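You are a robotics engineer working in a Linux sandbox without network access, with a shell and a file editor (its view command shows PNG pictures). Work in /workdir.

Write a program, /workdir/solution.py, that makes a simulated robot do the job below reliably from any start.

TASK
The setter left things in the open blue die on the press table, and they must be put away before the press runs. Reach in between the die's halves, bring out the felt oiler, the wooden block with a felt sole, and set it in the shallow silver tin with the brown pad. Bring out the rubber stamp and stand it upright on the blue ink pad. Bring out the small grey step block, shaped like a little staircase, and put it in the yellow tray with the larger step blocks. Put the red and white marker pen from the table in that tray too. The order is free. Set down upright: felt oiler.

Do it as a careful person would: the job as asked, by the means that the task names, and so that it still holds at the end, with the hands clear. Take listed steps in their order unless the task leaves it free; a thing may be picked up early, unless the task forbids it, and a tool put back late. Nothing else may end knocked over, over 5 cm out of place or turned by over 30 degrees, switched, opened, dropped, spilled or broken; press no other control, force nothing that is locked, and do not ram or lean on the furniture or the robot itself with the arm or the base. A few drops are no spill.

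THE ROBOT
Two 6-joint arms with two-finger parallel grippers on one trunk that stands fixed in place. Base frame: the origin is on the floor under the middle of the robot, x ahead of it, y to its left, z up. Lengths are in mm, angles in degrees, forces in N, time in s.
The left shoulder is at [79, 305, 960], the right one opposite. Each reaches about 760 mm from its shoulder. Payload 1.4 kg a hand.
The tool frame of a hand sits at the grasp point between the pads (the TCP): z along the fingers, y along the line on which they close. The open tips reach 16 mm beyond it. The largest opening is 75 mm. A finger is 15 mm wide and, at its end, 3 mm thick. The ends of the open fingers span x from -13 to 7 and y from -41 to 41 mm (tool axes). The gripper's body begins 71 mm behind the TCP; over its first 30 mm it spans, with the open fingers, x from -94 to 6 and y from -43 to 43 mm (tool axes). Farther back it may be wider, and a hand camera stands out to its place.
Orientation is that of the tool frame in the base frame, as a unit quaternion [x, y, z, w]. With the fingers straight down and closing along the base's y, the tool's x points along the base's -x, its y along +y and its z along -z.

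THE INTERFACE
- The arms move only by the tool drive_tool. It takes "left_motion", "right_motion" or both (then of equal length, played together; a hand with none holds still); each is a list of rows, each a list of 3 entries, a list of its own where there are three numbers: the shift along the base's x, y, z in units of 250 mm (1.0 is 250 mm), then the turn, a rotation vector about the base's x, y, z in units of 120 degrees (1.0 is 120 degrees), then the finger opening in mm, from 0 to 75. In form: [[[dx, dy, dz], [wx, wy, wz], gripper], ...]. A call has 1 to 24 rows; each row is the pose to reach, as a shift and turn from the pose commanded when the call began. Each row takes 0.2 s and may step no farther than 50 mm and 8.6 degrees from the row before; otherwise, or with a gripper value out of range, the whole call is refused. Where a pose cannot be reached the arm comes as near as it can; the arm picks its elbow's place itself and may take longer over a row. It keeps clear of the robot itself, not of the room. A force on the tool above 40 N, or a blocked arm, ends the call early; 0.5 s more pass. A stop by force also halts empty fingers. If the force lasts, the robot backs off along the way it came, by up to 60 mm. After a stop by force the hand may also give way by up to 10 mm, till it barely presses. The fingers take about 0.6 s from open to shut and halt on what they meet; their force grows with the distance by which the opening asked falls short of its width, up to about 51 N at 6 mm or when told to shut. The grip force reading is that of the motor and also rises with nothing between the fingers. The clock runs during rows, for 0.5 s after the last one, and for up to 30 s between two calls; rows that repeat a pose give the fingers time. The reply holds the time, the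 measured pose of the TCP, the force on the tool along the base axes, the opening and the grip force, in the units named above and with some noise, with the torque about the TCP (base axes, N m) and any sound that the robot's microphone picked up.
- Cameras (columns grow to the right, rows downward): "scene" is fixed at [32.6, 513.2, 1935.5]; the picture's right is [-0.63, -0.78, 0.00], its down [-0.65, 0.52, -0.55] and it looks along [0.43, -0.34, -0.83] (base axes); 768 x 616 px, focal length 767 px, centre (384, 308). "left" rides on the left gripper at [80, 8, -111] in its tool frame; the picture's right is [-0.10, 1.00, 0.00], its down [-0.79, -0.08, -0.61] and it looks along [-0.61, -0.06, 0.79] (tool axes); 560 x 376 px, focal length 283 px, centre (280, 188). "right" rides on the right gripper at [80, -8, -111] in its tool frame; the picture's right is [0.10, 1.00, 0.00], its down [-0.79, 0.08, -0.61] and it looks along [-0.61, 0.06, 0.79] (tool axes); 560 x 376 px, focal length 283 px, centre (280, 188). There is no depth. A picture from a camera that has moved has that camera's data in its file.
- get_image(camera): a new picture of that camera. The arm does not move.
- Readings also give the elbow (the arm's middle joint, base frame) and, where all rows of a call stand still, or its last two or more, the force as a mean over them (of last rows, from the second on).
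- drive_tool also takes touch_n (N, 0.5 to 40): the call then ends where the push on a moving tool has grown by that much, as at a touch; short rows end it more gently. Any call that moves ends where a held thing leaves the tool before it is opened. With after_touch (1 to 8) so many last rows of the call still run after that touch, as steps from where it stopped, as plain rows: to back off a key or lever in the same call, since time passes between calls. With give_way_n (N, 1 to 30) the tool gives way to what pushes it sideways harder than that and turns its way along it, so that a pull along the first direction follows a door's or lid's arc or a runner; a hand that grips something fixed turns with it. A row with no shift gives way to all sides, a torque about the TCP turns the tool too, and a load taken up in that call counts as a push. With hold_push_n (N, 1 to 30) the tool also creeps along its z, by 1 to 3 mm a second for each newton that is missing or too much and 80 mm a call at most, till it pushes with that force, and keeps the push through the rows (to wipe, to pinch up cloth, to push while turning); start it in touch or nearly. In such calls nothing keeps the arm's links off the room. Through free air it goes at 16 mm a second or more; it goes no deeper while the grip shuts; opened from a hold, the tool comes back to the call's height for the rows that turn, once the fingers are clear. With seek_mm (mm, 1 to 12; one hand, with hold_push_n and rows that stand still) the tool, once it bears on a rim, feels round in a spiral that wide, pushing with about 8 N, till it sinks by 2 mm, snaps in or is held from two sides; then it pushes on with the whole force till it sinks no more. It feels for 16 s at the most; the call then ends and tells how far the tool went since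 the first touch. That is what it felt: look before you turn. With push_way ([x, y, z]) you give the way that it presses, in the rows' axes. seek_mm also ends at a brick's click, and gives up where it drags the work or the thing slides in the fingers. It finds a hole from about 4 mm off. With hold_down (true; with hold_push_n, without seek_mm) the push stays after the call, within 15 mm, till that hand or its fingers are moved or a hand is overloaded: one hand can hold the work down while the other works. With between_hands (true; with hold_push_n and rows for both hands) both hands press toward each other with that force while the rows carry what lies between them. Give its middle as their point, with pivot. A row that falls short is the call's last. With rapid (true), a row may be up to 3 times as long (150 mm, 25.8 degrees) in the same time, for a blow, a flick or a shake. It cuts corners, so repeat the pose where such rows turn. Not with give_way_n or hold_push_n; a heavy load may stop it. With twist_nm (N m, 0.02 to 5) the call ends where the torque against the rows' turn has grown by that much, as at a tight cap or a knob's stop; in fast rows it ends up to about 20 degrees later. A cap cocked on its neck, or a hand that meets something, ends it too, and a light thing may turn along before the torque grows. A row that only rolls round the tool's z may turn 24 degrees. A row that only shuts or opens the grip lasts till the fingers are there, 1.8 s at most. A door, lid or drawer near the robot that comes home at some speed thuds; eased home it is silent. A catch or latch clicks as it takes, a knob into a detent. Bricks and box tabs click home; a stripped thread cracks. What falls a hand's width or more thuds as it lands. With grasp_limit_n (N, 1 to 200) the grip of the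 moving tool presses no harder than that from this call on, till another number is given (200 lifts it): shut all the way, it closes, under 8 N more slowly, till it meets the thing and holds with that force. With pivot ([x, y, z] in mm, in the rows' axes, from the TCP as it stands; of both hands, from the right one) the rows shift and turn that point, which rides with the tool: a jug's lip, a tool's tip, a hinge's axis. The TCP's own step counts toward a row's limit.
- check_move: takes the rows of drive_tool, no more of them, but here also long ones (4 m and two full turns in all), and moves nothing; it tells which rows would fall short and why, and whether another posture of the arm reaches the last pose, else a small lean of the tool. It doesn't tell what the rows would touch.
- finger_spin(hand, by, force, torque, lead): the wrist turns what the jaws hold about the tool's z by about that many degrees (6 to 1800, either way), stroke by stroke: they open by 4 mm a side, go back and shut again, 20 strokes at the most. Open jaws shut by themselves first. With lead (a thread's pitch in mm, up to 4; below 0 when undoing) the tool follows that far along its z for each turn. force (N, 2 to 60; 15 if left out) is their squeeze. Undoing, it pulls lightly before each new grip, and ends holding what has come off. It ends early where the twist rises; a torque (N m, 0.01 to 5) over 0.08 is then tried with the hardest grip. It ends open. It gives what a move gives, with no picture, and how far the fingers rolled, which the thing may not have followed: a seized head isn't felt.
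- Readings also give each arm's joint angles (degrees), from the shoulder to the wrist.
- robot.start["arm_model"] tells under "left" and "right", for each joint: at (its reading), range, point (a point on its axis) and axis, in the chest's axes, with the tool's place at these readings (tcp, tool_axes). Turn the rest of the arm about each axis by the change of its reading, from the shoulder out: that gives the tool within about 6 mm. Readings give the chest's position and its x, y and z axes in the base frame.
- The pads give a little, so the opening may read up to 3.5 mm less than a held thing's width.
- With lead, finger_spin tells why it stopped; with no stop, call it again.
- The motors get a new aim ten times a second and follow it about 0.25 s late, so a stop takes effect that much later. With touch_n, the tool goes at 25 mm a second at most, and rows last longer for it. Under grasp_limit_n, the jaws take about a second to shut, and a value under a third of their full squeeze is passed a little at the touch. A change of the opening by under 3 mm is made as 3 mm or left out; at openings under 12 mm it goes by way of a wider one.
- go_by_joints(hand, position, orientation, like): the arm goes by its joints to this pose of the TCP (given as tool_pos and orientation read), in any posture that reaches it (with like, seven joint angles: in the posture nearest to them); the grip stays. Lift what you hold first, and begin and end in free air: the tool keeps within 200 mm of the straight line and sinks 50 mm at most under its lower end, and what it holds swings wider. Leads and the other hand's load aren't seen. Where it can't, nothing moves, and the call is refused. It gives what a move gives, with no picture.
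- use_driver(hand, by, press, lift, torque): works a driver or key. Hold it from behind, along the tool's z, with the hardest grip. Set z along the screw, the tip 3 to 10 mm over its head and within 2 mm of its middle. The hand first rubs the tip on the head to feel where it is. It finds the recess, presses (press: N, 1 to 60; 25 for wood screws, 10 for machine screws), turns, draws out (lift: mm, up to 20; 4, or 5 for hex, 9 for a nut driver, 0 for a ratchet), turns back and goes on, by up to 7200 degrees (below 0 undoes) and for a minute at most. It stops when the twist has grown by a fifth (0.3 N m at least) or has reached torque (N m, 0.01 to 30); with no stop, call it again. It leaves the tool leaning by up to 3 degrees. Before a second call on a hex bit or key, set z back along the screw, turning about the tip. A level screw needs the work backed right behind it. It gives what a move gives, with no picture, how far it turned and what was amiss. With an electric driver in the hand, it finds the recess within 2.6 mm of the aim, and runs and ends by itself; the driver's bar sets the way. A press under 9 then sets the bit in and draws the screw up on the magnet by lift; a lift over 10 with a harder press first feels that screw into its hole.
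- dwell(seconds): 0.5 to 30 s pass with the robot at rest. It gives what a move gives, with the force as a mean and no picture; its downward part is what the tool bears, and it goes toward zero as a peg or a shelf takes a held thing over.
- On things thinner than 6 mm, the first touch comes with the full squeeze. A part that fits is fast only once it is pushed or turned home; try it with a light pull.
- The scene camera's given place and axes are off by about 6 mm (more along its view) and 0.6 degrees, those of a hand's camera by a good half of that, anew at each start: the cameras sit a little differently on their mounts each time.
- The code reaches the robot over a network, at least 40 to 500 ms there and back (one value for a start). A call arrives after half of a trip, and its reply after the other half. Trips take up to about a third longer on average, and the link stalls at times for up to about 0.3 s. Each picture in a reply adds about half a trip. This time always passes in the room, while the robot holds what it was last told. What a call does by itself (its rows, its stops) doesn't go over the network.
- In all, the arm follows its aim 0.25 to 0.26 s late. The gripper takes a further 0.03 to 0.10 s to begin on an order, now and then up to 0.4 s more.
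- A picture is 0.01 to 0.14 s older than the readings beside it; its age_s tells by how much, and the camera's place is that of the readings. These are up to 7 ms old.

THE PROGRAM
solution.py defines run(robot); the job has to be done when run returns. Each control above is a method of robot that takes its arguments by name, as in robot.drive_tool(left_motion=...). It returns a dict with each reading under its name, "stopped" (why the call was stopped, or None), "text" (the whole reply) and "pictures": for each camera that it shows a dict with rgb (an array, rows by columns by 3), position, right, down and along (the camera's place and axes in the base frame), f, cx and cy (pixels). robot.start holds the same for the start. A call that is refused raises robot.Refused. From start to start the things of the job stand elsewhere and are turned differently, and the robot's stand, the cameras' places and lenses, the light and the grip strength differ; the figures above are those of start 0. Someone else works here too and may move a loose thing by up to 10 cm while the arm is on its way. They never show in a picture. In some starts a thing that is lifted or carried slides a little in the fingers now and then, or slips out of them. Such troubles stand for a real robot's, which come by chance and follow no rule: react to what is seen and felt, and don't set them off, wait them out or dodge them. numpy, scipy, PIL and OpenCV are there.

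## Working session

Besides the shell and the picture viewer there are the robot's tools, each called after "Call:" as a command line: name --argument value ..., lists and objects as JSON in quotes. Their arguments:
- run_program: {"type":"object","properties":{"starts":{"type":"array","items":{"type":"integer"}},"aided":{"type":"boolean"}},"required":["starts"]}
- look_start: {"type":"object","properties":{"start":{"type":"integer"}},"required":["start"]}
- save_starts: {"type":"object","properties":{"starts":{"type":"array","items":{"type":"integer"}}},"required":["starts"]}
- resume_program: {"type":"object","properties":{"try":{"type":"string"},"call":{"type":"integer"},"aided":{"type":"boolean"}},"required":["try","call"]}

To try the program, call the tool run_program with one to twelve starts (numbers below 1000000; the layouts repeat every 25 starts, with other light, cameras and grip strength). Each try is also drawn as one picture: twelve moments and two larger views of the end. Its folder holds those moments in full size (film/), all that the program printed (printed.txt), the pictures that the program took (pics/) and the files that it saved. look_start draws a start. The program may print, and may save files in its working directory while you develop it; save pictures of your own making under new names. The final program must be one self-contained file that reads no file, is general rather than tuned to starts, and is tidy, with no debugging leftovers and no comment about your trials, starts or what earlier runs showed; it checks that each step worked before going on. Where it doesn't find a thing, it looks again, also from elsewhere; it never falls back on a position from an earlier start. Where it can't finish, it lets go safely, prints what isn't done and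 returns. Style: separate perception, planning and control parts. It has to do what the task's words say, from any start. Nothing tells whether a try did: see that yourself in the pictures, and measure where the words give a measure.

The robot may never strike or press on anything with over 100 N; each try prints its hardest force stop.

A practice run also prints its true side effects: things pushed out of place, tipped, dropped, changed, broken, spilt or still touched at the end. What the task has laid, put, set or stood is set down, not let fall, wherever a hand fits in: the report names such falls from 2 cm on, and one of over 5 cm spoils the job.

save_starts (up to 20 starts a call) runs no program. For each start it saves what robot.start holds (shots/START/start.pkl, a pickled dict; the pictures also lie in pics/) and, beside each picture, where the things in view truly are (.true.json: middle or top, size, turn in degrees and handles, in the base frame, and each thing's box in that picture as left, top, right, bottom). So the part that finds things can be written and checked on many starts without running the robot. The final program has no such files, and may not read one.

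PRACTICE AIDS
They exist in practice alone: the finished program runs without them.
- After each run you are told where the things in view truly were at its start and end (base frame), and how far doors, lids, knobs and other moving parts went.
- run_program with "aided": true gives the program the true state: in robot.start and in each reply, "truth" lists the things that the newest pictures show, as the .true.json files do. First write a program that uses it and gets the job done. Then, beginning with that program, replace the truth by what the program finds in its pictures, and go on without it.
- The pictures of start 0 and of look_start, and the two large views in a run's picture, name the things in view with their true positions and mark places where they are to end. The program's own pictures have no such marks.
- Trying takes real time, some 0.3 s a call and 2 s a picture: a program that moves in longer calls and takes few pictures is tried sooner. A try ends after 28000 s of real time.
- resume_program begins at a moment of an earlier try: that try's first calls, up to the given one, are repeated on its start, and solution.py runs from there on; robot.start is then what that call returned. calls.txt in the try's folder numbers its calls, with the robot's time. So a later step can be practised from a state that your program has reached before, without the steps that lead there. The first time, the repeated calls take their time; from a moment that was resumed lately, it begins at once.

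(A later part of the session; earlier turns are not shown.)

```bash
cd /workdir; cat src/45_search.py src/47_eyes.py
```

```text
GOOD, SURE, EXPECTED = 0.62, 0.76, 0.06
GRAZING = 0.12


class Match(namedtuple("Match", "quality pose share rise", defaults=[0.0])):
    """How well a thing fits at a pose, how much of it is in view, and how much higher it seems."""

    @property
    def good(self):
        return (self.quality > GOOD and self.share > 0.3) or (self.quality > 0.88 and self.share > 0.15)

    @property
    def worth(self):
        return self.quality * self.share ** 0.25


NO_MATCH = Match(0.0, None, 0.0)


def find_press(picture):
    """The press in a scene picture, or None; the picture's camera is corrected by it."""
    given, trials = picture.camera, []
    for x, y in grid(range(480, 760, 90), range(-450, 451, 90)):
        guess = Guess.around(Pose([x, y, TABLE_HEIGHT]), [35, 35, 0, 0, 0, 2])
        outline = Outline.of_shape(picture, PRESS, guess, most=250)
        if len(outline) > 80:
            trials.append((Fit(picture, Guess(given), [outline]).coarse(BLURS[:1], 400), guess.pose))
    results = []
    for _, pose in sorted(trials, key=lambda trial: -trial[0])[:4]:
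        picture.camera = given
        camera = Guess.around(given, [4, 4, 6, 0.45, 0.45, 0.45], given.R)
        guess = Guess.around(pose, [15, 15, 0, 0, 0, 1])
        Fit(picture, camera, [Outline.of_shape(picture, PRESS, guess)]).coarse()
        outline = Outline.of_shape(picture, PRESS, guess, most=900)
        Fit(picture, camera, [outline]).fine()
        results.append((outline.quality(picture), guess.pose, camera.pose))
    quality, pose, picture.camera = max(results, key=lambda result: result[0], default=(0, None, given))
    return Body(PRESS, pose) if quality > 0.45 else None


def level_places(bodies, spacing=12.0):
    """Points on the free, level tops of the bodies, as far into the press as a hand can reach."""
    places = []
    for body in bodies:
        for solid in body.shape.solids:
            low, high = solid.low, np.minimum(solid.high, (200, np.inf, np.inf))
            if (high - low)[:2].min() > 55 and body.pose.R[2, 2] > 0.95:
                places.append(body.pose.outward(grid(
                    *[np.arange(low[k] + spacing / 2, high[k], spacing) for k in (0, 1)], [high[2]])))
    places = np.vstack(places)
    places = places[(places[:, 2] > TABLE_HEIGHT - 1) & (places[:, 2] < TABLE_HEIGHT + DIE_HEIGHT + 5)]
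    for body in bodies:
        places = places[body.distance(places + 8 * UP) > 4]
    return places


def steepness(picture, places):
    """The sine of the angle by which the camera looks down on the places."""
    return unit(picture.camera.p - places)[..., 2]


def sight_spreads(picture, place, spread):
    """Level axes along and across the line of sight, and how loosely a picture fixes each."""
    return (about_z(heading(place - picture.camera.p)),
            spread / np.array([max(steepness(picture, place), 0.4), 1.0]))


def likely_places(picture, kind, rest, places, screens, count):
    """The places that show a patch of the kind's key paint; the first ones are a little preferred."""
    key = kind.solids[0]
    raised = places + rest.outward([kind.middle, key.middle])[:, 2].max() * UP
    seen = picture.shows(raised) & (steepness(picture, places) > (0 if kind.key else GRAZING))
    seen[seen] = ~picture.hidden(raised[seen], screens)
    places, raised, chosen = places[seen], raised[seen], []
    pixels, ring = picture.project(raised)[:, None], about_z(np.arange(0, 360, 45))[:, :2, 0]
    radii = picture.f / picture.depth(raised)[:, None, None] * key.radius
    inner, outer = (picture.read(LAYERS.index(kind.key or "busy"), pixels + share * radii * ring, 3.0).mean(1)
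                    for share in (0.3, 1.5))
    scores = inner - 0.6 * outer + np.linspace(0 if kind.key else 0.4, 0, len(places))
    while len(chosen) < count and len(scores) and scores.max() > 0.08:
        chosen.append(places[scores.argmax()])
        axes, reach = sight_spreads(picture, chosen[-1], 0.6 * key.radius)
        scores[np.linalg.norm(((places - chosen[-1]) @ axes)[:, :2] / reach, axis=1) < 1] = 0
    return chosen


def blurs_for(picture, kind, pose):
    """The blurs that suit the size at which the thing appears."""
    size = kind.radius * picture.f / max(picture.depth(pose.p), 30)
    return BLURS if size > 55 else BLURS[1:]


def fitted(picture, kind, guess, screens, widely=True):
    """Move the guess onto the thing in the picture; gives its outline there."""
    camera = Guess(picture.camera)
    outline = Outline.of_shape(picture, kind, guess, screens, most=150)
    if len(outline) >= 12:
        fit = Fit(picture, camera, [outline])
        if widely:
            fit.coarse(blurs_for(picture, kind, guess.pose), 600)
        else:
            fit.fine((5, 4))
        outline = Outline.of_shape(picture, kind, guess, screens)
    if len(outline) >= 12:
        Fit(picture, camera, [outline]).fine((4, 3, 2))
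    return outline


def match(picture, kind, pose, screens, spread=4.0):
    """Fit a thing that rests near the pose and at its height, behind the screens."""
    axes, spreads = sight_spreads(picture, pose.p, spread)
    results = []
    for widely in (False, True):
        guess = Guess.around(pose, [*spreads, 1.5 + spread / 8, 0, 0, 3 + spread / 4], axes)
        outline, rise = fitted(picture, kind, guess, screens, widely), guess.value[2]
        results.append(Match(outline.quality(picture), guess.pose.shifted(-rise * UP), outline.share, rise))
    near, far = results
    return far if far.worth > near.worth + 0.03 else near


def best_of(*results):
    return max(results, key=lambda result: result.worth, default=NO_MATCH)


def overlaps(body, others, depth=5.0):
    """Whether a body reaches into any of the others."""
    points = np.vstack([body.corners, body.cores])
    return any(other.distance(points).min() < -depth or
               (other.shape is not PRESS and body.distance(other.cores).min() < -1) for other in others)


def first_fit(picture, kind, pose):
    """A quick fit of a thing that lies roughly at the pose, as (score, pose)."""
    axes, spreads = sight_spreads(picture, pose.p, max(8, kind.solids[0].radius / 4))
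    guess = Guess.around(pose, [*spreads, 0, 0, 0, 7], axes)
    outline = Outline.of_shape(picture, kind, guess, most=95)
    if len(outline) < 12:
        return 0.0, pose
    if kind.key:
        score = Fit(picture, Guess(picture.camera), [outline]).coarse(blurs_for(picture, kind, pose)[:2], 160)
        return score * outline.share ** 0.5, guess.pose
    steps = np.linspace(-1.5, 1.5, int(np.clip(14 * picture.f / picture.depth(pose.p), 6, 15)))
    shifts = grid(steps, steps) * spreads @ axes.T[:2]
    scores = outline.distinctness(picture, shifts)
    return scores.max() * outline.share ** 0.5, pose.shifted(shifts[scores.argmax()])


def judged(picture, kind, pose, screens):
    """The match of a thing at a place where it was not expected."""
    result = match(picture, kind, pose, screens)
    if result.share < (0.3 if kind.key else 0.5) or overlaps(Body(kind, result.pose), screens, 8):
        return NO_MATCH
    outline = Outline.of_shape(picture, kind, Guess(result.pose.shifted(result.rise * UP)), screens)
    if kind.key or len(outline) < 12:
        return result
    return result._replace(quality=result.quality + outline.distinctness(picture, np.zeros((1, 3)))[0] / 2 - 0.19)


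def search(picture, kind, places, screens, rests, count):
    """The best fit of a thing at any of the places, lying in any of the given ways."""
    trials, results = [], []
    for place in likely_places(picture, kind, rests[0][0], places, screens, count):
        for rest, period in rests:
            for yaw in range(0, period, 20 if kind.key else 12):
                pose = Pose(place, about_z(yaw)) @ rest
                pose = pose.shifted((place - pose.outward(kind.solids[0].middle)) * (1, 1, 0))
                trials.append(first_fit(picture, kind, pose))
    trials.sort(key=lambda trial: -trial[0])
    poses = (pose for score, pose in trials if score > 0 and not overlaps(Body(kind, pose), screens, 8))
    for count in (8 if kind.key else 24, 4, 2):
        results += [judged(picture, kind, pose, screens) for pose in itertools.islice(poses, count)]
        poses = [result.pose for result in sorted(results, key=lambda result: -result.worth) if result.share]
    return best_of(*results)

MOST_BLOCKS = 6


class Room:
    """What is known of the press and the loose things; handled ones may have tipped over."""

    def __init__(self, press):
        self.press, self.things, self.blocks = press, {}, []
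        self.handled, self.last_places = set(), {}

    def bodies(self, without=None):
        return [self.press, *self.blocks,
                *[body for kind, body in self.things.items() if kind is not without]]

    def put(self, kind, pose):
        """Note where a thing is; what lies in the tray goes along with it."""
        if kind is TRAY and TRAY in self.things:
            tray = self.things[TRAY]
            for body in self.bodies(TRAY)[1:]:
                if within(body.middle, tray):
                    body.pose = pose @ tray.pose.inverse() @ body.pose
        self.things[kind] = Body(kind, pose)

    def forget(self, kind):
        if kind in self.things:
            self.last_places[kind] = self.things.pop(kind).middle


def within(points, tray):
    """Which points are inside the tray, below its rim."""
    return (np.abs(tray.pose.inward(points) - TRAY.middle) < TRAY.corners.max(0) - TRAY.middle).all(-1)


class Eyes:
    """Takes the pictures and keeps the room and the arms' errors up to date from them."""

    def __init__(self, robot, arms):
        self.robot, self.arms = robot, arms
        self.room = self.scene_camera = None

    def _take(self, camera):
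        return Picture(self.robot.get_image(camera=camera)["pictures"][camera])

    def learn_mount(self, arm):
        """Find where the camera truly sits on the hand, from the open fingers that it sees."""
        arm.rest(1.0)
        picture = self._take(arm.side)
        arm.stated_mount = arm.linkage.forward(arm.reading).inverse() @ picture.camera
        camera = Guess.around(arm.stated_mount, [3, 3, 4.5, 0.35, 0.35, 0.35], arm.stated_mount.R)
        picture.camera = camera.pose
        fingers = Outline.of_lines(FINGER_LINES * (1, arm.mirror, 1))
        fit = Fit(picture, camera, [fingers])
        fit.coarse()
        fit.fine()
        quality = fingers.contrast(picture)
        log("mount", arm.side, camera.value, round(quality, 2))
        if quality > arm.mount_quality:
            arm.mount, arm.mount_quality = camera.pose, quality

    def scene_picture(self):
        picture = self._take("scene")
        picture.camera = self.scene_camera or picture.camera
        for arm in self.arms:
            middles, radii = arm.balls_at(arm.joints, arm.balls())
            for middle, radius in zip(middles, radii + 10):
                if picture.depth(middle) > 100:
                    picture.cover(middle + radius * about_z(np.arange(0, 360, 45))[:, 0]
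                                  @ picture.camera.R.T, 0)
        return picture

    def find_press(self):
        picture = self.scene_picture()
        press = find_press(picture)
        if press:
            self.room, self.scene_camera = Room(press), picture.camera
        return press is not None

    def look_over_scene(self, wanted=()):
        """Check the known things in the scene picture and look for the wanted ones."""
        picture = self.scene_picture()
        seen = self._recognise(picture, wanted, faint=(BLOCK,))
        if TRAY in seen:
            self._find_blocks(picture, TRAY in wanted)
        return seen

    def look_from_hand(self, arm, wanted=(), near=None):
        """The same with a hand's camera, which also tells where the hand truly is."""
        for _ in range(2):
            picture = self._take(arm.side)
            if arm.note_camera(picture.camera) < 1.5:
                break
        picture.camera = arm.mount
        hand = Body(hand_shape(arm.gap, arm.mirror), Pose())
        if arm.held:
            self._check_grip(picture, arm, hand)
        for body in filter(None, (hand, arm.held)):
            for solid in body.shape.solids:
                picture.cover(body.pose.outward(solid.points), 3)

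        room, camera = self.room, arm.camera_guess()
        registered = self._register(picture, camera)
        seen, guesses = self._recognise(picture, wanted, near=near), {}
        for kind, result in seen.items():
            guesses[kind] = Guess.around(result.pose, [20, 20, 0.4, 0, 0, 10])
            guesses[kind].value[2] = result.rise
        outlines = [Outline.of_shape(picture, kind, guess, room.bodies(kind)) for kind, guess in guesses.items()]
        if registered:
            outlines.append(Outline.of_shape(picture, PRESS, Guess(room.press.pose), room.bodies()[1:], 500))
        if sum(map(len, outlines)) > 20:
            covariance = Fit(picture, camera, outlines).fine((3, 3, 2))
            arm.correct(camera.value, covariance[:len(camera.value), :len(camera.value)])
            for kind, guess in guesses.items():
                room.put(kind, guess.pose.shifted(-guess.value[2] * UP))
        if TRAY in seen:
            self._find_blocks(picture, TRAY in wanted)
        trace(picture, self.room, arm, registered, seen)
        return seen

    def _register(self, picture, camera):
        """Correct a hand camera's pose by the press; tells whether that worked."""
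        press, *others = self.room.bodies()
        picture.camera = camera.pose
        for stage in (Fit.coarse, Fit.fine):
            outline = Outline.of_shape(picture, PRESS, Guess(press.pose), others)
            if len(outline) < 40:
                break
            stage(Fit(picture, camera, [outline]))
        else:
            log("  register", round(outline.quality(picture), 2), len(outline), camera.value)
            if outline.quality(picture) > 0.45:
                return True
        camera.value = 0 * camera.value
        picture.camera = camera.pose
        return False

    def _check_grip(self, picture, arm, hand):
        """Measure how the held thing sits in the fingers, where it may have slid or swung."""
        kind, results = arm.held.shape, []
        for tries, swing in enumerate((0, 0, 18, -18, 36, -36, 54, -54, 72, -72)):
            guess = Guess.around(Pose(R=turns(LEFT, swing)) @ arm.held.pose, [5, 2.5, 5, 2.5, 6, 2.5])
            outline = fitted(picture, kind, guess, [hand], widely=tries > 0)
            doubt = 0.12 * ramp(arm.held.pose.apart(guess.pose)[1], 6, 18)
            results.append(Match(outline.contrast(picture) - doubt, guess.pose, outline.share))
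            if results[-1].quality > SURE:
                break
        best = best_of(*results)
        log("  grip", round(best.quality, 2), round(best.share, 2), len(results), *arm.held.pose.offset(best.pose))
        if best.good:
            arm.held = Body(kind, best.pose)

    def _recognise(self, picture, wanted, faint=(), near=None):
        """The matches of the kinds that the picture shows, each noted at its place.

        A thing that is plainly no longer at its place, and is found nowhere else, is forgotten.
        """
        room, seen = self.room, {}
        for kind in LOOSE:
            known, screens = room.things.get(kind), room.bodies(kind)
            if kind is TRAY:
                screens = [body for body in screens if not (known and within(body.middle, known))]
            result, missed = NO_MATCH, kind in wanted
            if known:
                result = match(picture, kind, known.pose, screens)
                result = result._replace(quality=result.quality + EXPECTED)
                steep = steepness(picture, known.middle) > 0.5
                gone = kind.key and steep and result.share > 0.7 and result.quality < 0.55
                missed = gone or (missed and result.share > 0.3)
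                if missed and result.quality < SURE:
                    result = best_of(result, match(picture, kind, known.pose, screens, 13.0))
            if missed and not result.good:
                log("  miss", kind.name, round(result.quality, 2), round(result.share, 2))
                result = self._search(picture, kind, screens, known.middle if known else near)
            if known and result.share or kind in wanted:
                log("  see", kind.name, round(result.quality, 2), round(result.share, 2))
            if result.good and (kind not in faint or result.quality > SURE):
                room.put(kind, result.pose)
                seen[kind] = result
            elif missed and kind not in faint:
                room.forget(kind)
        return seen

    def _search(self, picture, kind, screens, near):
        """Look for a thing all over the picture, or only near a point; upright first."""
        places = level_places(screens if kind in CARRIED else screens[:1])
        if kind not in CARRIED:
            places = places[places[:, 2] < TABLE_HEIGHT + 5]
        if near is not None:
            distances = np.linalg.norm(places - near, axis=1)
            places = places[np.argsort(distances)[:(distances < 240).sum()]]
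        count = 6 if kind.key else 36
        result = search(picture, kind, places, screens, kind.rests[:1], count)
        if result.quality < SURE and kind in self.room.handled and len(kind.rests) > 1:
            tipped = search(picture, kind, places, screens, kind.rests[1:], count // 2 + 1)
            if tipped.worth > result.worth + 0.05:
                return tipped
        return result

    def _find_blocks(self, picture, look_for_more):
        room = self.room
        for block in room.blocks:
            result = match(picture, LARGE_BLOCK, block.pose,
                           [body for body in room.bodies() if body is not block])
            if result.good:
                block.pose = result.pose
        for _ in range(MOST_BLOCKS - len(room.blocks) if look_for_more else 0):
            screens = room.bodies()
            places = level_places(screens[1:], 8.0)
            places = places[within(places, room.things[TRAY])]
            result = search(picture, LARGE_BLOCK, places, screens, LARGE_BLOCK.rests, 3)
            log("  large", round(result.quality, 2), round(result.share, 2))
            if not result.good:
                break
            room.blocks.append(Body(LARGE_BLOCK, result.pose))
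```

```bash
cd /workdir; cat src/50_planning.py; cat dev/lib.py dev/rp.py dev/bb.py dev/sc.py dev/st.py dev/vw.py dev/lg.sh
```

```text
# ----------------------------------------------------------------------------
# Planning: where to look from, how to grip, where to set down and which way to go
# ----------------------------------------------------------------------------

# Places to set a thing down: its poses and their costs; the heights over them from which it is
# lowered, down to which the hand has to be free, and at which it may be let go; the hand's lean.
Places = namedtuple("Places", "poses costs hover free drop lean", defaults=[55, 0, 12, 40])
Option = namedtuple("Option", "cost arm grip place")
RELEASE_PLAY = 12.0


def pointing(pitch, yaw):
    """The tool's orientation, raised by pitch from straight down and turned by yaw."""
    return about_z(yaw) @ turns(LEFT, 180 - np.asarray(pitch, float))


def levelness(tool):
    """1 for a hand that points level with its camera under it, 0 for one far from that."""
    return ramp(-tool.R[..., 2, 0], 0.75, 0.95)


def backed_off(tool, share=1.0):
    """The pose from which the hand comes to a grip, and to which it withdraws.

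    A level hand also nods there, unless it is high up: that lifts the camera under it.
    """
    low = 1 - ramp(tool.p[..., 2] - TABLE_HEIGHT - DIE_HEIGHT, 20, 45)
    return Pose(tool.p + share * (26 * UP - 60 * tool.R[..., 2]),
                tool.R @ turns(LEFT, 12 * min(share, 1) * levelness(tool) * low))


def raised(tool, height):
    """The pose to which a thing is lifted; a level hand tips up and back, which needs no more reach."""
    tip = levelness(tool) * height
    return Pose(tool.p + height * UP - 0.3 * tip[..., None] * tool.R[..., 2], tool.R @ turns(LEFT, -tip / 7))


def pick_poses(tool):
    return [tool, backed_off(tool, 0.4), backed_off(tool), raised(tool, 20)]


def strain(arm, joints):
    """The cost of postures; without end near the joints' limits and the stretched arm."""
    joints = joints - arm.error[:6]
    margin = np.minimum(joints - arm.linkage.low, arm.linkage.high - joints)
    base, _, elbow, _, swing, roll = np.moveaxis(joints, -1, 0)
    fine = (margin.min(-1) > 3) & (elbow > 27) & (np.abs(swing - 90) < 66) & (np.abs(base) < 110)
    cost = (3 * np.exp(-margin.clip(0) / 7).sum(-1) + 6 * np.exp((27 - elbow) / 9)
            + ((swing - 90) / 40) ** 2 + (roll / 110) ** 2)
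    return np.where(fine, cost, np.inf)


def leeway(middles, radii, bodies):
    """How far each ball stays from the bodies, beyond what it has to."""
    points = middles.reshape(-1, 3)
    gaps = np.min([body.distance(points, 80.0) for body in bodies + [STAND]], axis=0)
    return gaps.reshape(middles.shape[:-1]) - radii - 8 * ramp(radii, 3, 20)


def clearances(arm, joints, hand, bodies):
    return leeway(*arm.balls_at(joints, hand), bodies)


def crowding(slack, radii):
    """The cost of the balls' leeway; without end where one has none."""
    weights = 1.2 + 3 * ramp(radii, 12, 21)
    return np.where(slack.min(-1) > -0.5, np.exp(-slack.clip(0) / 7) @ weights, np.inf)


def thinned(costs, most):
    """The indices of the finite costs, lowest first; of too many, the higher ones are left out more often."""
    order = np.argsort(costs)[:np.isfinite(costs).sum()]
    if len(order) <= most:
        return order
    shares = np.linspace(0, 1, most)
    return order[(shares * most + shares ** 2 * (len(order) - 1 - most)).astype(int)]


def cheapest(arm, tools, costs, passing, hand, bodies):
    """The tool poses that the arm can take and pass, best first, as (cost, index)."""
    costs = costs + strain(arm, arm.joints_for(tools))
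    order, few = thinned(costs, 30000), hand[::-5]
    bounds = np.full(len(costs), np.inf)
    for first in range(0, len(order), 3000):
        batch = order[first:first + 3000]
        middles = passing(tools[batch])[0].outward(few[:, :3])
        bounds[batch] = costs[batch] + 2.5 * crowding(leeway(middles, few[:, 3], bodies), few[:, 3])
    order, ready = thinned(bounds, 3000), []
    for first in range(0, len(order), 100):
        batch = order[first:first + 100]
        while ready and ready[0][0] < bounds[batch[0]] + 4 + first / 100:
            yield heapq.heappop(ready)
        joints = np.stack([arm.joints_for(poses) for poses in passing(tools[batch])], 1)
        strains = strain(arm, joints)
        fine = np.isfinite(strains).all(1)
        if fine.any():
            middles, radii = arm.balls_at(joints[fine], hand)
            totals = (costs[batch[fine]] + strains[fine].max(1) - strains[fine, 0]
                      + crowding(leeway(middles, radii, bodies).min(1), radii))
            for total, index in zip(totals, batch[fine]):
                if np.isfinite(total):
                    heapq.heappush(ready, (total, index))
    yield from sorted(ready)


class FloorMap:
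    """How far each point of a level surface is from its rim and from what stands on it."""

    CELL, CORNER, CELLS = 2.0, np.array([100.0, -1300.0]), (1300, 500)

    def __init__(self, bodies, level):
        free = np.zeros(self.CELLS, np.uint8)
        parts = [(body.pose.outward(solid.points), solid) for body in bodies for solid in body.shape.solids]
        for points, solid in sorted(parts, key=lambda part: part[0][:, 2].max()):
            top = points[:, 2].max()
            if top > level - 2.5 and points[:, 2].min() < level + 130:
                cv2.fillConvexPoly(free, cv2.convexHull(self._cells(points)),
                                   int(top < level + 2.5 and solid.paint != "black"))
        self.room = cv2.distanceTransform(free, cv2.DIST_L2, 3) * self.CELL

    def _cells(self, points):
        cells = ((points[..., :2] - self.CORNER) / self.CELL).round()
        return cells.astype(np.int32)

    def room_at(self, points):
        cells = self._cells(points).clip(0, np.array(self.CELLS[::-1]) - 1)
        return self.room[cells[..., 1], cells[..., 0]]


class Planner:
    def __init__(self, room, arms):
        self.room, self.arms = room, arms

    @staticmethod
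    def _free_places(kind, bodies, points, rests, least, wanted):
        """Poses at the points that leave some room around the thing, and their costs."""
        floor = FloorMap(bodies, points.p[0, 2])
        points = points[floor.room_at(points.p) > least + 8]
        poses, costs = [], []
        for (rest, cost), yaw in itertools.product(rests, range(0, 360, 15)):
            trials = points @ (Pose(R=about_z(yaw)) @ rest)
            clearance = floor.room_at(trials.outward(kind.skin)).min(-1)
            poses.append(trials[clearance > least])
            costs.append(cost + 10 * np.exp((least - clearance[clearance > least]) / wanted))
        return Pose.joined(poses), np.concatenate(costs)

    def goals(self, kind, home):
        """Sets of places at which a thing counts as put away in its home, the best set first."""
        body = self.room.things[home]
        if home is not TRAY:
            yaws = grid((0, 180) if home is INK_PAD else (0, 90, 180, 270), (-16, -8, 0, 8, 16))
            costs = (yaws[:, 1] / 8) ** 2 + 4 * (yaws[:, 0] % 180 > 0)
            return [Places(body.pose @ Pose(home.solids[0].high * UP, about_z(yaws.sum(1))), costs)]
        rests = [kind.resting_on(sole) for sole in turns(AHEAD, np.arange(-120, 121, 10)) @ DOWN]
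        heights = np.array([rest.outward(kind.middle)[2] for rest in rests])
        rests = list(zip(rests, heights - heights.min()))
        floor, anywhere = (
            self._free_places(kind, bodies, body.pose @ Pose(grid(xs, ys, [4])), rests, 2, 6)
            for bodies, xs, ys in ((self.room.bodies(kind), range(-66, 67, 6), range(-96, 97, 4)),
                                   ([body], range(-40, 41, 20), range(-60, 61, 20))))
        return ([Places(*floor, hover=88, free=free, drop=42) for free in (10, 21, 32)]
                + [Places(*anywhere, hover=100, free=46, drop=58)])

    def waysides(self, kind, near):
        """Free places on the table at which a thing can be left for another grip."""
        points = grid(TABLE_EDGE + np.array([50, 65, 80, 110, 150, 190]), range(-900, 901, 15), [0])
        rests = [(rest, 12 * (rest.R[2, 2] < 0.9)) for rest, _ in kind.rests[:3]]
        poses, costs = self._free_places(kind, self.room.bodies(kind), self.room.press.pose @ Pose(points),
                                         rests, 8, 12)
        return Places(poses, costs + np.linalg.norm(poses.p - near, axis=1) / 100, lean=110)

    def is_free(self, arm, pose, margin=5.0):
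        """Whether the arm can take the pose with some room to spare."""
        joints = arm.joints_for(pose)
        return bool(np.isfinite(strain(arm, joints))
                    and clearances(arm, joints, arm.balls(), self.room.bodies()).min() > margin)

    def below(self, point):
        """Where a thing that falls from the point comes to lie."""
        places = level_places([self.room.press])
        places = places[places[:, 2] < max(point[2], TABLE_HEIGHT + 5)]
        return places[np.linalg.norm((places - point)[:, :2], axis=1).argmin()] + 15 * UP

    def picks(self, arm, thing, most=36):
        """The best grips with which the arm can take the thing, as (cost, index)."""
        kind = thing.shape
        tools = thing.pose @ kind.grips
        return list(itertools.islice(cheapest(
            arm, tools, kind.grip_costs + 10 * ramp(tools.R[:, 2, 2], 0, 0.2), pick_poses,
            hand_balls(kind.opening(kind.widths.max())), self.room.bodies(kind)), most))

    def placings(self, arm, kind, grips, costs, places, width):
        """The ways to set a thing down with any of the grips, best first."""
        def passing(tool):
            low = tool.shifted(places.free * UP)
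            return [low, backed_off(low, 0.3), backed_off(low, 0.6), backed_off(low),
                    low.shifted(places.hover * 0.4 * UP), tool.shifted(places.hover * UP)]

        down = -np.einsum("pk,gk->pg", places.poses.R[:, 2], grips.R[..., 2])
        near = np.linalg.norm(places.poses.p - arm.linkage.points[0], axis=1)[:, None] < 720
        place, grip = np.nonzero((down > np.cos(np.radians(places.lean))) & near)
        totals = costs[grip] + places.costs[place] + 8 * (1 - down[place, grip])
        kept = thinned(totals, 120000)
        place, grip = place[kept], grip[kept]
        for cost, k in cheapest(arm, places.poses[place] @ grips[grip], totals[kept], passing,
                                hand_balls(min(FULL_OPENING, width + RELEASE_PLAY)), self.room.bodies(kind)):
            yield Option(cost, arm, grip[k], places.poses[place[k]])

    def _options(self, thing, places):
        """The ways to bring the thing to one of the places in one grip, best first."""
        def with_arm(arm):
            kind, picks = thing.shape, self.picks(arm, thing, 150 if len(places.poses) < 100 else 36)
            if picks:
                costs, indices = map(np.array, zip(*picks))
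                for option in self.placings(arm, kind, kind.grips[indices], costs, places,
                                            kind.widths[indices].max()):
                    yield option._replace(grip=indices[option.grip])

        return heapq.merge(*map(with_arm, self.arms), key=lambda option: option.cost)

    def first_move(self, thing, goals, stops):
        """The first grip of a way to the goals with so many stops on the table, or None."""
        if not stops:
            return next((option for places in goals for option in self._options(thing, places)), None)
        tried, plans = [], []
        for option in self._options(thing, self.waysides(thing.shape, goals[-1].poses.p.mean(0))):
            if any(far < 70 and angle < 35 for far, angle in map(option.place.apart, tried)):
                continue
            tried.append(option.place)
            rest = self.first_move(Body(thing.shape, option.place), goals, stops - 1)
            if rest:
                plans.append(option._replace(cost=option.cost + rest.cost))
            if len(plans) >= (4 if stops == 1 else 1) or len(tried) >= 16:
                break
        return min(plans, key=lambda option: option.cost, default=None)

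    def lookouts(self, arm, thing, tool):
        """At most one free pose well before a grip, with as much of the thing in view as may be."""
        share, nod, sink = grid((2.0, 1.5), (0, 8, 16, 24), (0, 20, 40)).T
        poses = Pose.joined([backed_off(tool, each) for each in share]) @ Pose(R=turns(LEFT, nod))
        poses = poses.shifted(-(sink * levelness(tool))[:, None] * UP)
        cameras = poses @ arm.mount
        sights = cameras.inverse().outward(thing.corners)
        unseen = (np.abs(sights[..., :2]) > sights[..., 2:] * (0.85, 0.56)).any(-1)
        unseen = np.mean(unseen | [self.room.press.entry(eye, thing.corners + 3 * UP) < 1 for eye in cameras.p], -1)
        flat = 1 - ramp(unit(cameras.p - thing.pose.p)[:, 2], 0.05, 0.2)
        ranked = cheapest(arm, poses, 30 * unseen + 10 * flat + nod / 8 + sink / 20 - 4 * share,
                          lambda pose: [pose], hand_balls(FULL_OPENING), self.room.bodies())
        return [poses[k] for _, k in itertools.islice(ranked, 1)]

    def viewpoints(self, target, ignoring):
        """Poses from which a hand's camera sees the point, best first, as (arm, pose)."""
        options, bodies = [], self.room.bodies()
        spots = target + np.vstack([np.eye(3), -np.eye(3)]) * (25, 25, 12)
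        for arm in [arm for arm in self.arms if arm.held] or self.arms:
            pitch, yaw, distance = grid(range(0, 80, 5), range(-45, 46, 15), range(210, 380, 32)).T
            R = pointing(pitch, yaw + heading(target - arm.linkage.points[0]))
            sight = R @ arm.mount.R @ unit(np.array([0, -0.33, 1]))
            eyes = target - distance[:, None] * sight
            tools = Pose(eyes - R @ arm.mount.p, R)
            costs = (2 / np.maximum(-sight[:, 2], 0.05) + np.abs(distance - 240) / 30
                     + 6 * arm.parked + np.abs(yaw) / 30)
            for cost, k in itertools.islice(cheapest(
                    arm, tools, costs, lambda tool: [tool, tool.shifted(-15 * UP)], arm.balls(), bodies), 25):
                hidden = np.min([body.entry(eyes[k], spots) for body in self.room.bodies(ignoring)], 0) < 0.97
                options.append((cost + 25 * hidden.mean(), arm, tools[k]))
        return [option[1:] for option in sorted(options, key=lambda option: option[0])]

    def route(self, arm, goal):
        """A smooth, free path of joint angles from the arm's posture to the goal, or None."""
        start, hand, bodies = arm.joints, arm.balls(), self.room.bodies()
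        random = np.random.default_rng(0)
        t = np.linspace(0, 1, 31)[:, None]
        line = start + t * (goal - start)
        bows = np.hstack([3 * t * (1 - t) ** 2, 3 * t ** 2 * (1 - t)])
        ends = clearances(arm, line[[0, -1]], hand, bodies)
        best = (np.inf, None)
        for spread, count in ((0, 1), (10, 30), (22, 40), (22, 40), (40, 60), (40, 60), (40, 60)):
            bends = random.normal(size=(count, 2, 6)) + random.normal(size=(count, 1, 6))
            paths = line + bows @ (bends * spread * (0.5, 0.8, 0.8, 0.8, 0.3, 0.3))
            worst = strain(arm, paths[:, 2:-2]).max(1)
            paths = paths[np.isfinite(worst) | (spread == 0)]
            if not len(paths):
                continue
            tools = arm.pose_at(paths)
            gone = np.linalg.norm(np.diff(tools.p, axis=1, prepend=tools.p[:, :1]), axis=2).cumsum(1)[..., None]
            wanted = np.minimum(np.minimum(ends[0] + 0.2 * gone, ends[1] + 0.2 * (gone[:, -1:] - gone)), 22)
            slack = clearances(arm, paths, hand, bodies)
            short = (wanted - slack).max((1, 2)).clip(0)
            costs = gone[:, -1, 0] / 40 + short + np.abs(paths - line).max((1, 2)) / 10
            if arm.held:
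                beyond = TABLE_EDGE + 50 - self.room.press.pose.inward(tools.p)[..., 0]
                costs += beyond.max(1).clip(0) / 5
            costs[(slack < np.minimum(wanted - 2, 5)).any((1, 2))] = np.inf
            k = costs.argmin()
            if costs[k] < best[0]:
                best = (costs[k], paths[k], short[k])
            if best[1] is not None and best[2] < (3 if spread < 20 else 8):
                break
        return best[1]

import glob as _g
for _f in sorted(_g.glob(__import__('os').environ.get('SRC','/workdir/src')+'/[0-9]*.py')): exec(compile(open(_f).read(),_f,'exec'))
import sys,time,pickle,json,glob,os
from util import load,truth,starts,loadpic,crop,save
np.set_printoptions(precision=1,suppress=True,linewidth=200,legacy='1.25')
def log(*a): print(*a)
# replay the hand views of a run through the present perception
from st import *
TN={"yellow tray":"parts tray","oil tin":"oil pad tin"}
import lib
class Rob:
    def get_image(s,camera): return dict(pictures={camera:s.d})
def replay(r,show=True):
    V=views(r); room,arms,pl=state(r,V[0]['n']); rob=Rob(); eyes=Eyes(rob,arms); eyes.room=room; out=[]; G=lib.__dict__; msgs=[]
    G['log']=lambda *a: msgs.append(' '.join(map(str,a))); G['trace']=lambda p,rm,a,reg,seen: msgs.append(('reg',reg,p))
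    for a in arms: a.error=np.zeros(9)
    st=V[0]['truth']['rubber stamp'][0]; off=room.press.pose.p-(st-(90,0,249)); prev=V[0]; NV=[]
    for v in V:
        a=arms[v['side']=='right']; rob.d,_=picof(r,v); a.mount=Pose(*v['mount']); a.gap=v['gap']
        a.stated_mount=Pose([80,8*a.mirror,-111],a.mount.R)
        a.stated_mount=stated(r,a); a.note_camera(Picture(rob.d).camera)
        rec={SH[k]:Pose(p,Rm) for k,p,Rm in v['bodies'] if SH[k] in LOOSE}
        a.held=v['held'] and Body(SH[v['held'][0]],Pose(*v['held'][1:]))
        for k in LOOSE:
            t=v['truth'].get(TN.get(k.name,k.name))
            if k not in rec or (a.held and a.held.shape is k): room.things.pop(k,None)
            elif k in room.things and t is not None and np.linalg.norm(room.things[k].middle-t[0]-off)>40 or k not in room.things and k.name not in v['seen']: room.put(k,rec[k])
        room.blocks=[Body(LARGE_BLOCK,Pose(p,Rm)) for k,p,Rm in v['bodies'] if k==LARGE_BLOCK.name]
        wanted=[SH[k] for k in v['seen'] if SH[k] in CARRIED][-1:] if not a.held else []
        near=rec[wanted[0]].p if wanted else None
        eyes._find_blocks=lambda *a: None
        msgs.clear(); seen=eyes.look_from_hand(a,wanted,near); reg=[m for m in msgs if m[0]=='reg'][0]; p=reg[2]
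        es=[]
        for k in seen:
            t=v['truth'].get(TN.get(k.name,k.name))
            if t is not None:
                e=room.things[k].middle-t[0]-off; ya=wrapped(heading(room.things[k].pose.R[:,0])-t[1],180)
                es.append(f"{k.name.split()[-1]} {seen[k].quality:.2f}/{seen[k].share:.1f} {e[0]:.0f},{e[1]:.0f},{ya:.0f}°")
                if k in wanted: out.append((r,v['n'],k.name,*e[:2],ya))
        for k in wanted:
            if k not in seen: es.append('MISSED '+k.name); out.append((r,v['n'],k.name,np.nan,np.nan,np.nan))
        if show: print(v['n'],v['side'][0],[m.split()[1] for m in msgs if type(m) is str and 'register' in m],[m[7:] for m in msgs if type(m) is str and ('grip' in m or 'miss' in m)],' | '.join(es),flush=True)
        NV.append(dict(v,camera=(np.array(p.camera.p),np.array(p.camera.R)),seen=[k.name for k in seen],held=a.held and (a.held.shape.name,np.array(a.held.pose.p),np.array(a.held.pose.R)),bodies=[(b.shape.name,np.array(b.pose.p),np.array(b.pose.R)) for b in room.bodies()]))
    pickle.dump(NV,open(rundir(r)+'/replay.pkl','wb'))
    return out
_st={}
def stated(r,a):
    if (r,a.side) not in _st:
        s=int(rundir(r).split('start')[-1]); d=load(s if os.path.exists(f'/workdir/shots/{s}') else s%25); b=Arm(R(d),a.side)
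        _st[r,a.side]=b.pose.inverse()@Picture(d['pictures'][a.side]).camera
    return _st[r,a.side]
if __name__=='__main__':
    O=[o for r in sys.argv[1].split(',') for o in replay(r,len(sys.argv)<3)]
    for k in CARRIED:
        e=np.abs(np.array([o[3:] for o in O if o[2]==k.name]).reshape(-1,3))
        if len(e): print(k.name,len(e),'missed',np.isnan(e[:,0]).sum(),'median',np.nanmedian(e,0),'p90',np.nanpercentile(e,90,0),'max',np.nanmax(e,0))
# block benchmark: match from perturbed truth, search, false positives
from sc import *
import multiprocessing as mp
def cases():
    out=[]
    for r in ('11','12:2','12:4','13:0','13:7','15:2','15:11','15:15','15:18')+tuple(sys.argv[2].split(',') if len(sys.argv)>2 else ()):
        try: V=views(r)
        except Exception: continue
        for v in V:
            if v['held'] or 'rubber stamp' not in V[0]['truth']: continue
            B=[Body(SH[n],Pose(pp,R)) for n,pp,R in v['bodies']]; P=B[0].pose.p; st=V[0]['truth']['rubber stamp'][0]
            off=P-(st[0]-90,st[1],900); t=v['truth'].get(BLOCK.name)
            if t is None: t=(np.array([st[0],st[1]-110,1127.]),-90,0)
            cam=Pose(*v['camera']); c=t[0]+off
            def vis(c): l=cam.inward(c); return 60<l[2]<420 and abs(l[0])<.9*l[2] and -.5*l[2]<l[1]<.6*l[2]
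            if t[0][2]>1100 and vis(c) and cam.p[2]>1100: out.append((r,v['n'],'die',c-(0,0,17),about_z(-90)))
            elif t[0][2]<1000 and vis(P+(90,-110,225)) and cam.p[2]>1110: out.append((r,v['n'],'none',P+(90,-110,210),about_z(-90)))
    V={v['n']:v for v in views('15:11')}; k=[b for b in V[100]['bodies'] if b[0]==BLOCK.name][0]; T0=Pose(k[1],k[2]); c=T0.outward(BLOCK.middle)
    R=about_z(62)@T0.R; T=Pose(c+(-30,15.5,0)-R@BLOCK.middle,R)
    out+=[('15:11',n,'table',np.array((T if n>100 else T0).p),np.array((T if n>100 else T0).R)) for n in (98,100,119,122,126)]
    out+=[('15:11',n,'none',np.array([450,-200,900.]),about_z(0)) for n in (128,130,132,134,136)]
    return out
def one(c):
    r,n,what,p0,R0=c; v,p,B=scene(r,n); T=Pose(p0,R0); S=[b for b in B if b.shape is not BLOCK]; rng=np.random.default_rng(n); t0=time.time()
    def err(m): return (m.quality,m.share,*(m.pose.outward(BLOCK.middle)-T.outward(BLOCK.middle))[:2],T.apart(m.pose)[1]) if m.share else (0,0,99,99,99)
    ms=[err(match(p,BLOCK,Pose(T.p+np.r_[rng.normal(size=2)*(4,2),0],about_z(rng.normal()*3)@T.R),S)) for _ in range(3)]
    s=(0,)*5
    if 's' in sys.argv[1]:
        e=Eyes(None,[]); e.room=Room(B[0]); 
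        if r=='15:11' and n>90: e.room.handled.add(BLOCK)
        s=err(e._search(p,BLOCK,S,T.p+(0,0,20)+np.r_[rng.normal(size=2)*(8,25),0]))
    return c[:3],np.array(ms),np.array(s),time.time()-t0
if __name__=='__main__':
    C=cases(); K=int(os.environ.get('K',1)); C=[c for i,c in enumerate(C) if c[2]=='table' or (c[2]=='none' and i%K==0) or (c[2]=='die' and unit([v for v in views(c[0]) if v['n']==c[1]][0]['camera'][0]-c[3])[2]>.13)]
    with mp.Pool(2) as P: O=P.map(one,C,1)
    for what in ('die','table','none'):
        o=[x for x in O if x[0][2]==what and x[1][:,1].max()>.3 or what=='none'==x[0][2]]; M=np.vstack([x[1] for x in o]); S=np.array([x[2] for x in o])
        if what=='none': print(what,len(o),'match q',np.percentile(M[:,0],[50,90,100])*100,'search q',np.percentile(S[:,0],[50,90,100])*100,[(x[0][:2],x[2][0].round(2)) for x in o if x[2][0]>.58]); continue
        for nm,A in (('match',M),('search',S))[:1+('s' in sys.argv[1])]:
            d=np.hypot(A[:,2],A[:,3]); print(what,len(o),nm,'q0/10/50',np.percentile(A[:,0],[0,10,50])*100,'err50/90/max',np.percentile(d,[50,90,100]),'ang',np.percentile(A[:,4],[50,90,100]))
        print('  bad m',[(*x[0][:2],x[1][:,0].min().round(2),np.hypot(*x[1][:,2:4].T).max().round()) for x in o if x[1][:,0].min()<.6 or np.hypot(*x[1][:,2:4].T).max()>7])
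        if 's' in sys.argv[1]: print('  bad s',[(*x[0][:2],x[2][0].round(2),np.hypot(*x[2][2:4]).round(),x[2][4].round()) for x in o if x[2][0]<.63 or np.hypot(*x[2][2:4])>8])
    print('time',sum(x[3] for x in O))
from vw import *
def scene(r,n):
    v=[v for v in views(r) if v['n']==n][0]; d,p=picof(r,v); M=Pose(*v['mount']); cam=p.camera; p.camera=M
    for s in hand_shape(v['gap'],1 if v['side']=='left' else -1).solids: p.cover(s.points,3)
    p.camera=cam
    return v,p,[Body(SH[n],Pose(pp,R)) for n,pp,R in v['bodies']]
if __name__=='__main__':
  for n in (42,44,49,52):
    v,p,B=scene(11,n); S=[b for b in B if b.shape is not BLOCK]; pl=level_places(S); t0=time.time()
    print(n,p.camera.p,np.array(likely_places(p,BLOCK,pl,S,10)).round().tolist())
    m=match(p,BLOCK,Pose([694,24,1110],about_z(-90)),S); print('  true',m.quality,m.share,m.pose.p)
    m=search(p,BLOCK,pl,S,BLOCK.rests[:1],10); print('  found',m.quality,m.share,m.pose.p,heading(m.pose.R[:,0]),time.time()-t0)
# planner state from a recorded view
from sc import *
import re
class R:
    def __init__(s,d): s.start=d
def errors(r):
    E={}
    for l in open(rundir(r)+'/log.txt'):
        m=re.match(r'\[(\d+) \d+s\]\s+view (\w+) \w+ err \[([^]]*)\]',l)
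        if m: E[int(m[1])]=(m[2],np.array(m[3].split(),float))
    return E
def state(r,n):
    s=int(rundir(r).split('start')[-1]); d=load(s if os.path.exists(f'/workdir/shots/{s}') else s%25); arms=[Arm(R(d),h) for h in('left','right')]
    V=views(r); v=[v for v in V if v['n']==n][0]; B=[Body(SH[k],Pose(p,Rm)) for k,p,Rm in v['bodies']]
    room=Room(B[0])
    for b in B[1:]:
        if b.shape is LARGE_BLOCK: room.blocks.append(b)
        else: room.things[b.shape]=b
    for a in arms:
        a.mount=Pose([80,8*a.mirror,-111],np.array([[-.098*a.mirror,-.787,-.609],[.995,-.078*a.mirror,-.06*a.mirror],[0,-.612,.791]]))
        for k,(side,e) in errors(r).items():
            if k<=n and side==a.side: a.error=e
        if a.side==v['side']:
            a.mount=Pose(*v['mount']); a.reading=a.joints_for(Pose(*v['camera'])@a.mount.inverse())-a.error[:6]; a.gap=v['gap']
            if v['held']: a.held=Body(SH[v['held'][0]],Pose(*v['held'][1:]))
    return room,arms,Planner(room,arms)
def lean(T): return np.degrees(np.arccos(-T.R[...,2,2])).round()
# usage: vw.py run n1,n2,.. [cols] [scale] [overlay]
from lib import *
from PIL import Image
SH={k.name:k for k in (*LOOSE,LARGE_BLOCK,PRESS)}
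def rundir(r):
    a,_,b=str(r).partition(':'); return glob.glob(f'/workdir/runs/{int(a):03d}_start{b}*')[0]
def views(r): return pickle.load(open(rundir(r)+('/replay.pkl' if os.environ.get('RP') else '/views.pkl'),'rb'))
def handfiles(r): return sorted(f for f in glob.glob(rundir(r)+'/pics/*.png') if not os.path.basename(f).startswith('000'))
def picof(r,v):
    calls=[l for l in open(rundir(r)+'/calls.txt')]
    k=sum('get_image' in l for l in calls if l.split()[0].rstrip(':.').isdigit() and int(l.split()[0].rstrip(':.'))<=v['n'])
    f=handfiles(r)[k-1]; assert v['side'] in f,(f,v['side'])
    d=loadpic(f); p=Picture(d); p.camera=Pose(*v['camera']); return d,p
def draw(r,v,k=1.0,ov=1):
    d,p=picof(r,v); a=((d['rgb']/255.)**.75*255).astype(np.uint8); a=cv2.resize(a,None,fx=k,fy=k,interpolation=cv2.INTER_CUBIC)
    B=[Body(SH[n],Pose(pp,R)) for n,pp,R in v['bodies']]
    if v['held']: B.append(Body(SH[v['held'][0]],p.camera@Pose(*v['mount']).inverse()@Pose(*v['held'][1:])))
    for b in B if ov else []:
        o=Outline.of_shape(p,b.shape,Guess(b.pose),[c for c in B if c is not b],most=400)
        if len(o):
            c=(0,255,0) if b.shape.name in v['seen'] else (255,0,255) if v['held'] and b is B[-1] else (255,160,0)
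            for u in o.drawn(p)[1]: cv2.circle(a,tuple(((u+.5)*k).astype(int)),0 if k<1.3 else 1,c,-1)
    a=np.ascontiguousarray(a[::-1,::-1]); cv2.putText(a,str(v['n']),(5,18),0,.6,(255,255,0)); return a
if __name__=='__main__':
    r=sys.argv[1]; V={v['n']:v for v in views(r)}; ns=eval('['+sys.argv[2]+']'); cols=int(sys.argv[3]) if len(sys.argv)>3 else 2
    k=float(sys.argv[4]) if len(sys.argv)>4 else 1.; ov=int(sys.argv[5]) if len(sys.argv)>5 else 1
    ims=[draw(r,V[n],k,ov) for n in ns]; ims+=[0*ims[0]]*(-len(ims)%cols)
    save(np.vstack([np.hstack(ims[i:i+cols]) for i in range(0,len(ims),cols)]),'/workdir/dev/a.png')
#!/bin/bash
grep -v "  see \|large\|    d \|settled\|register\|mount\|lower" /workdir/runs/$1*/log.txt | sed 's/err \[[^]]*\]//' | cut -c1-${2:-210}
```

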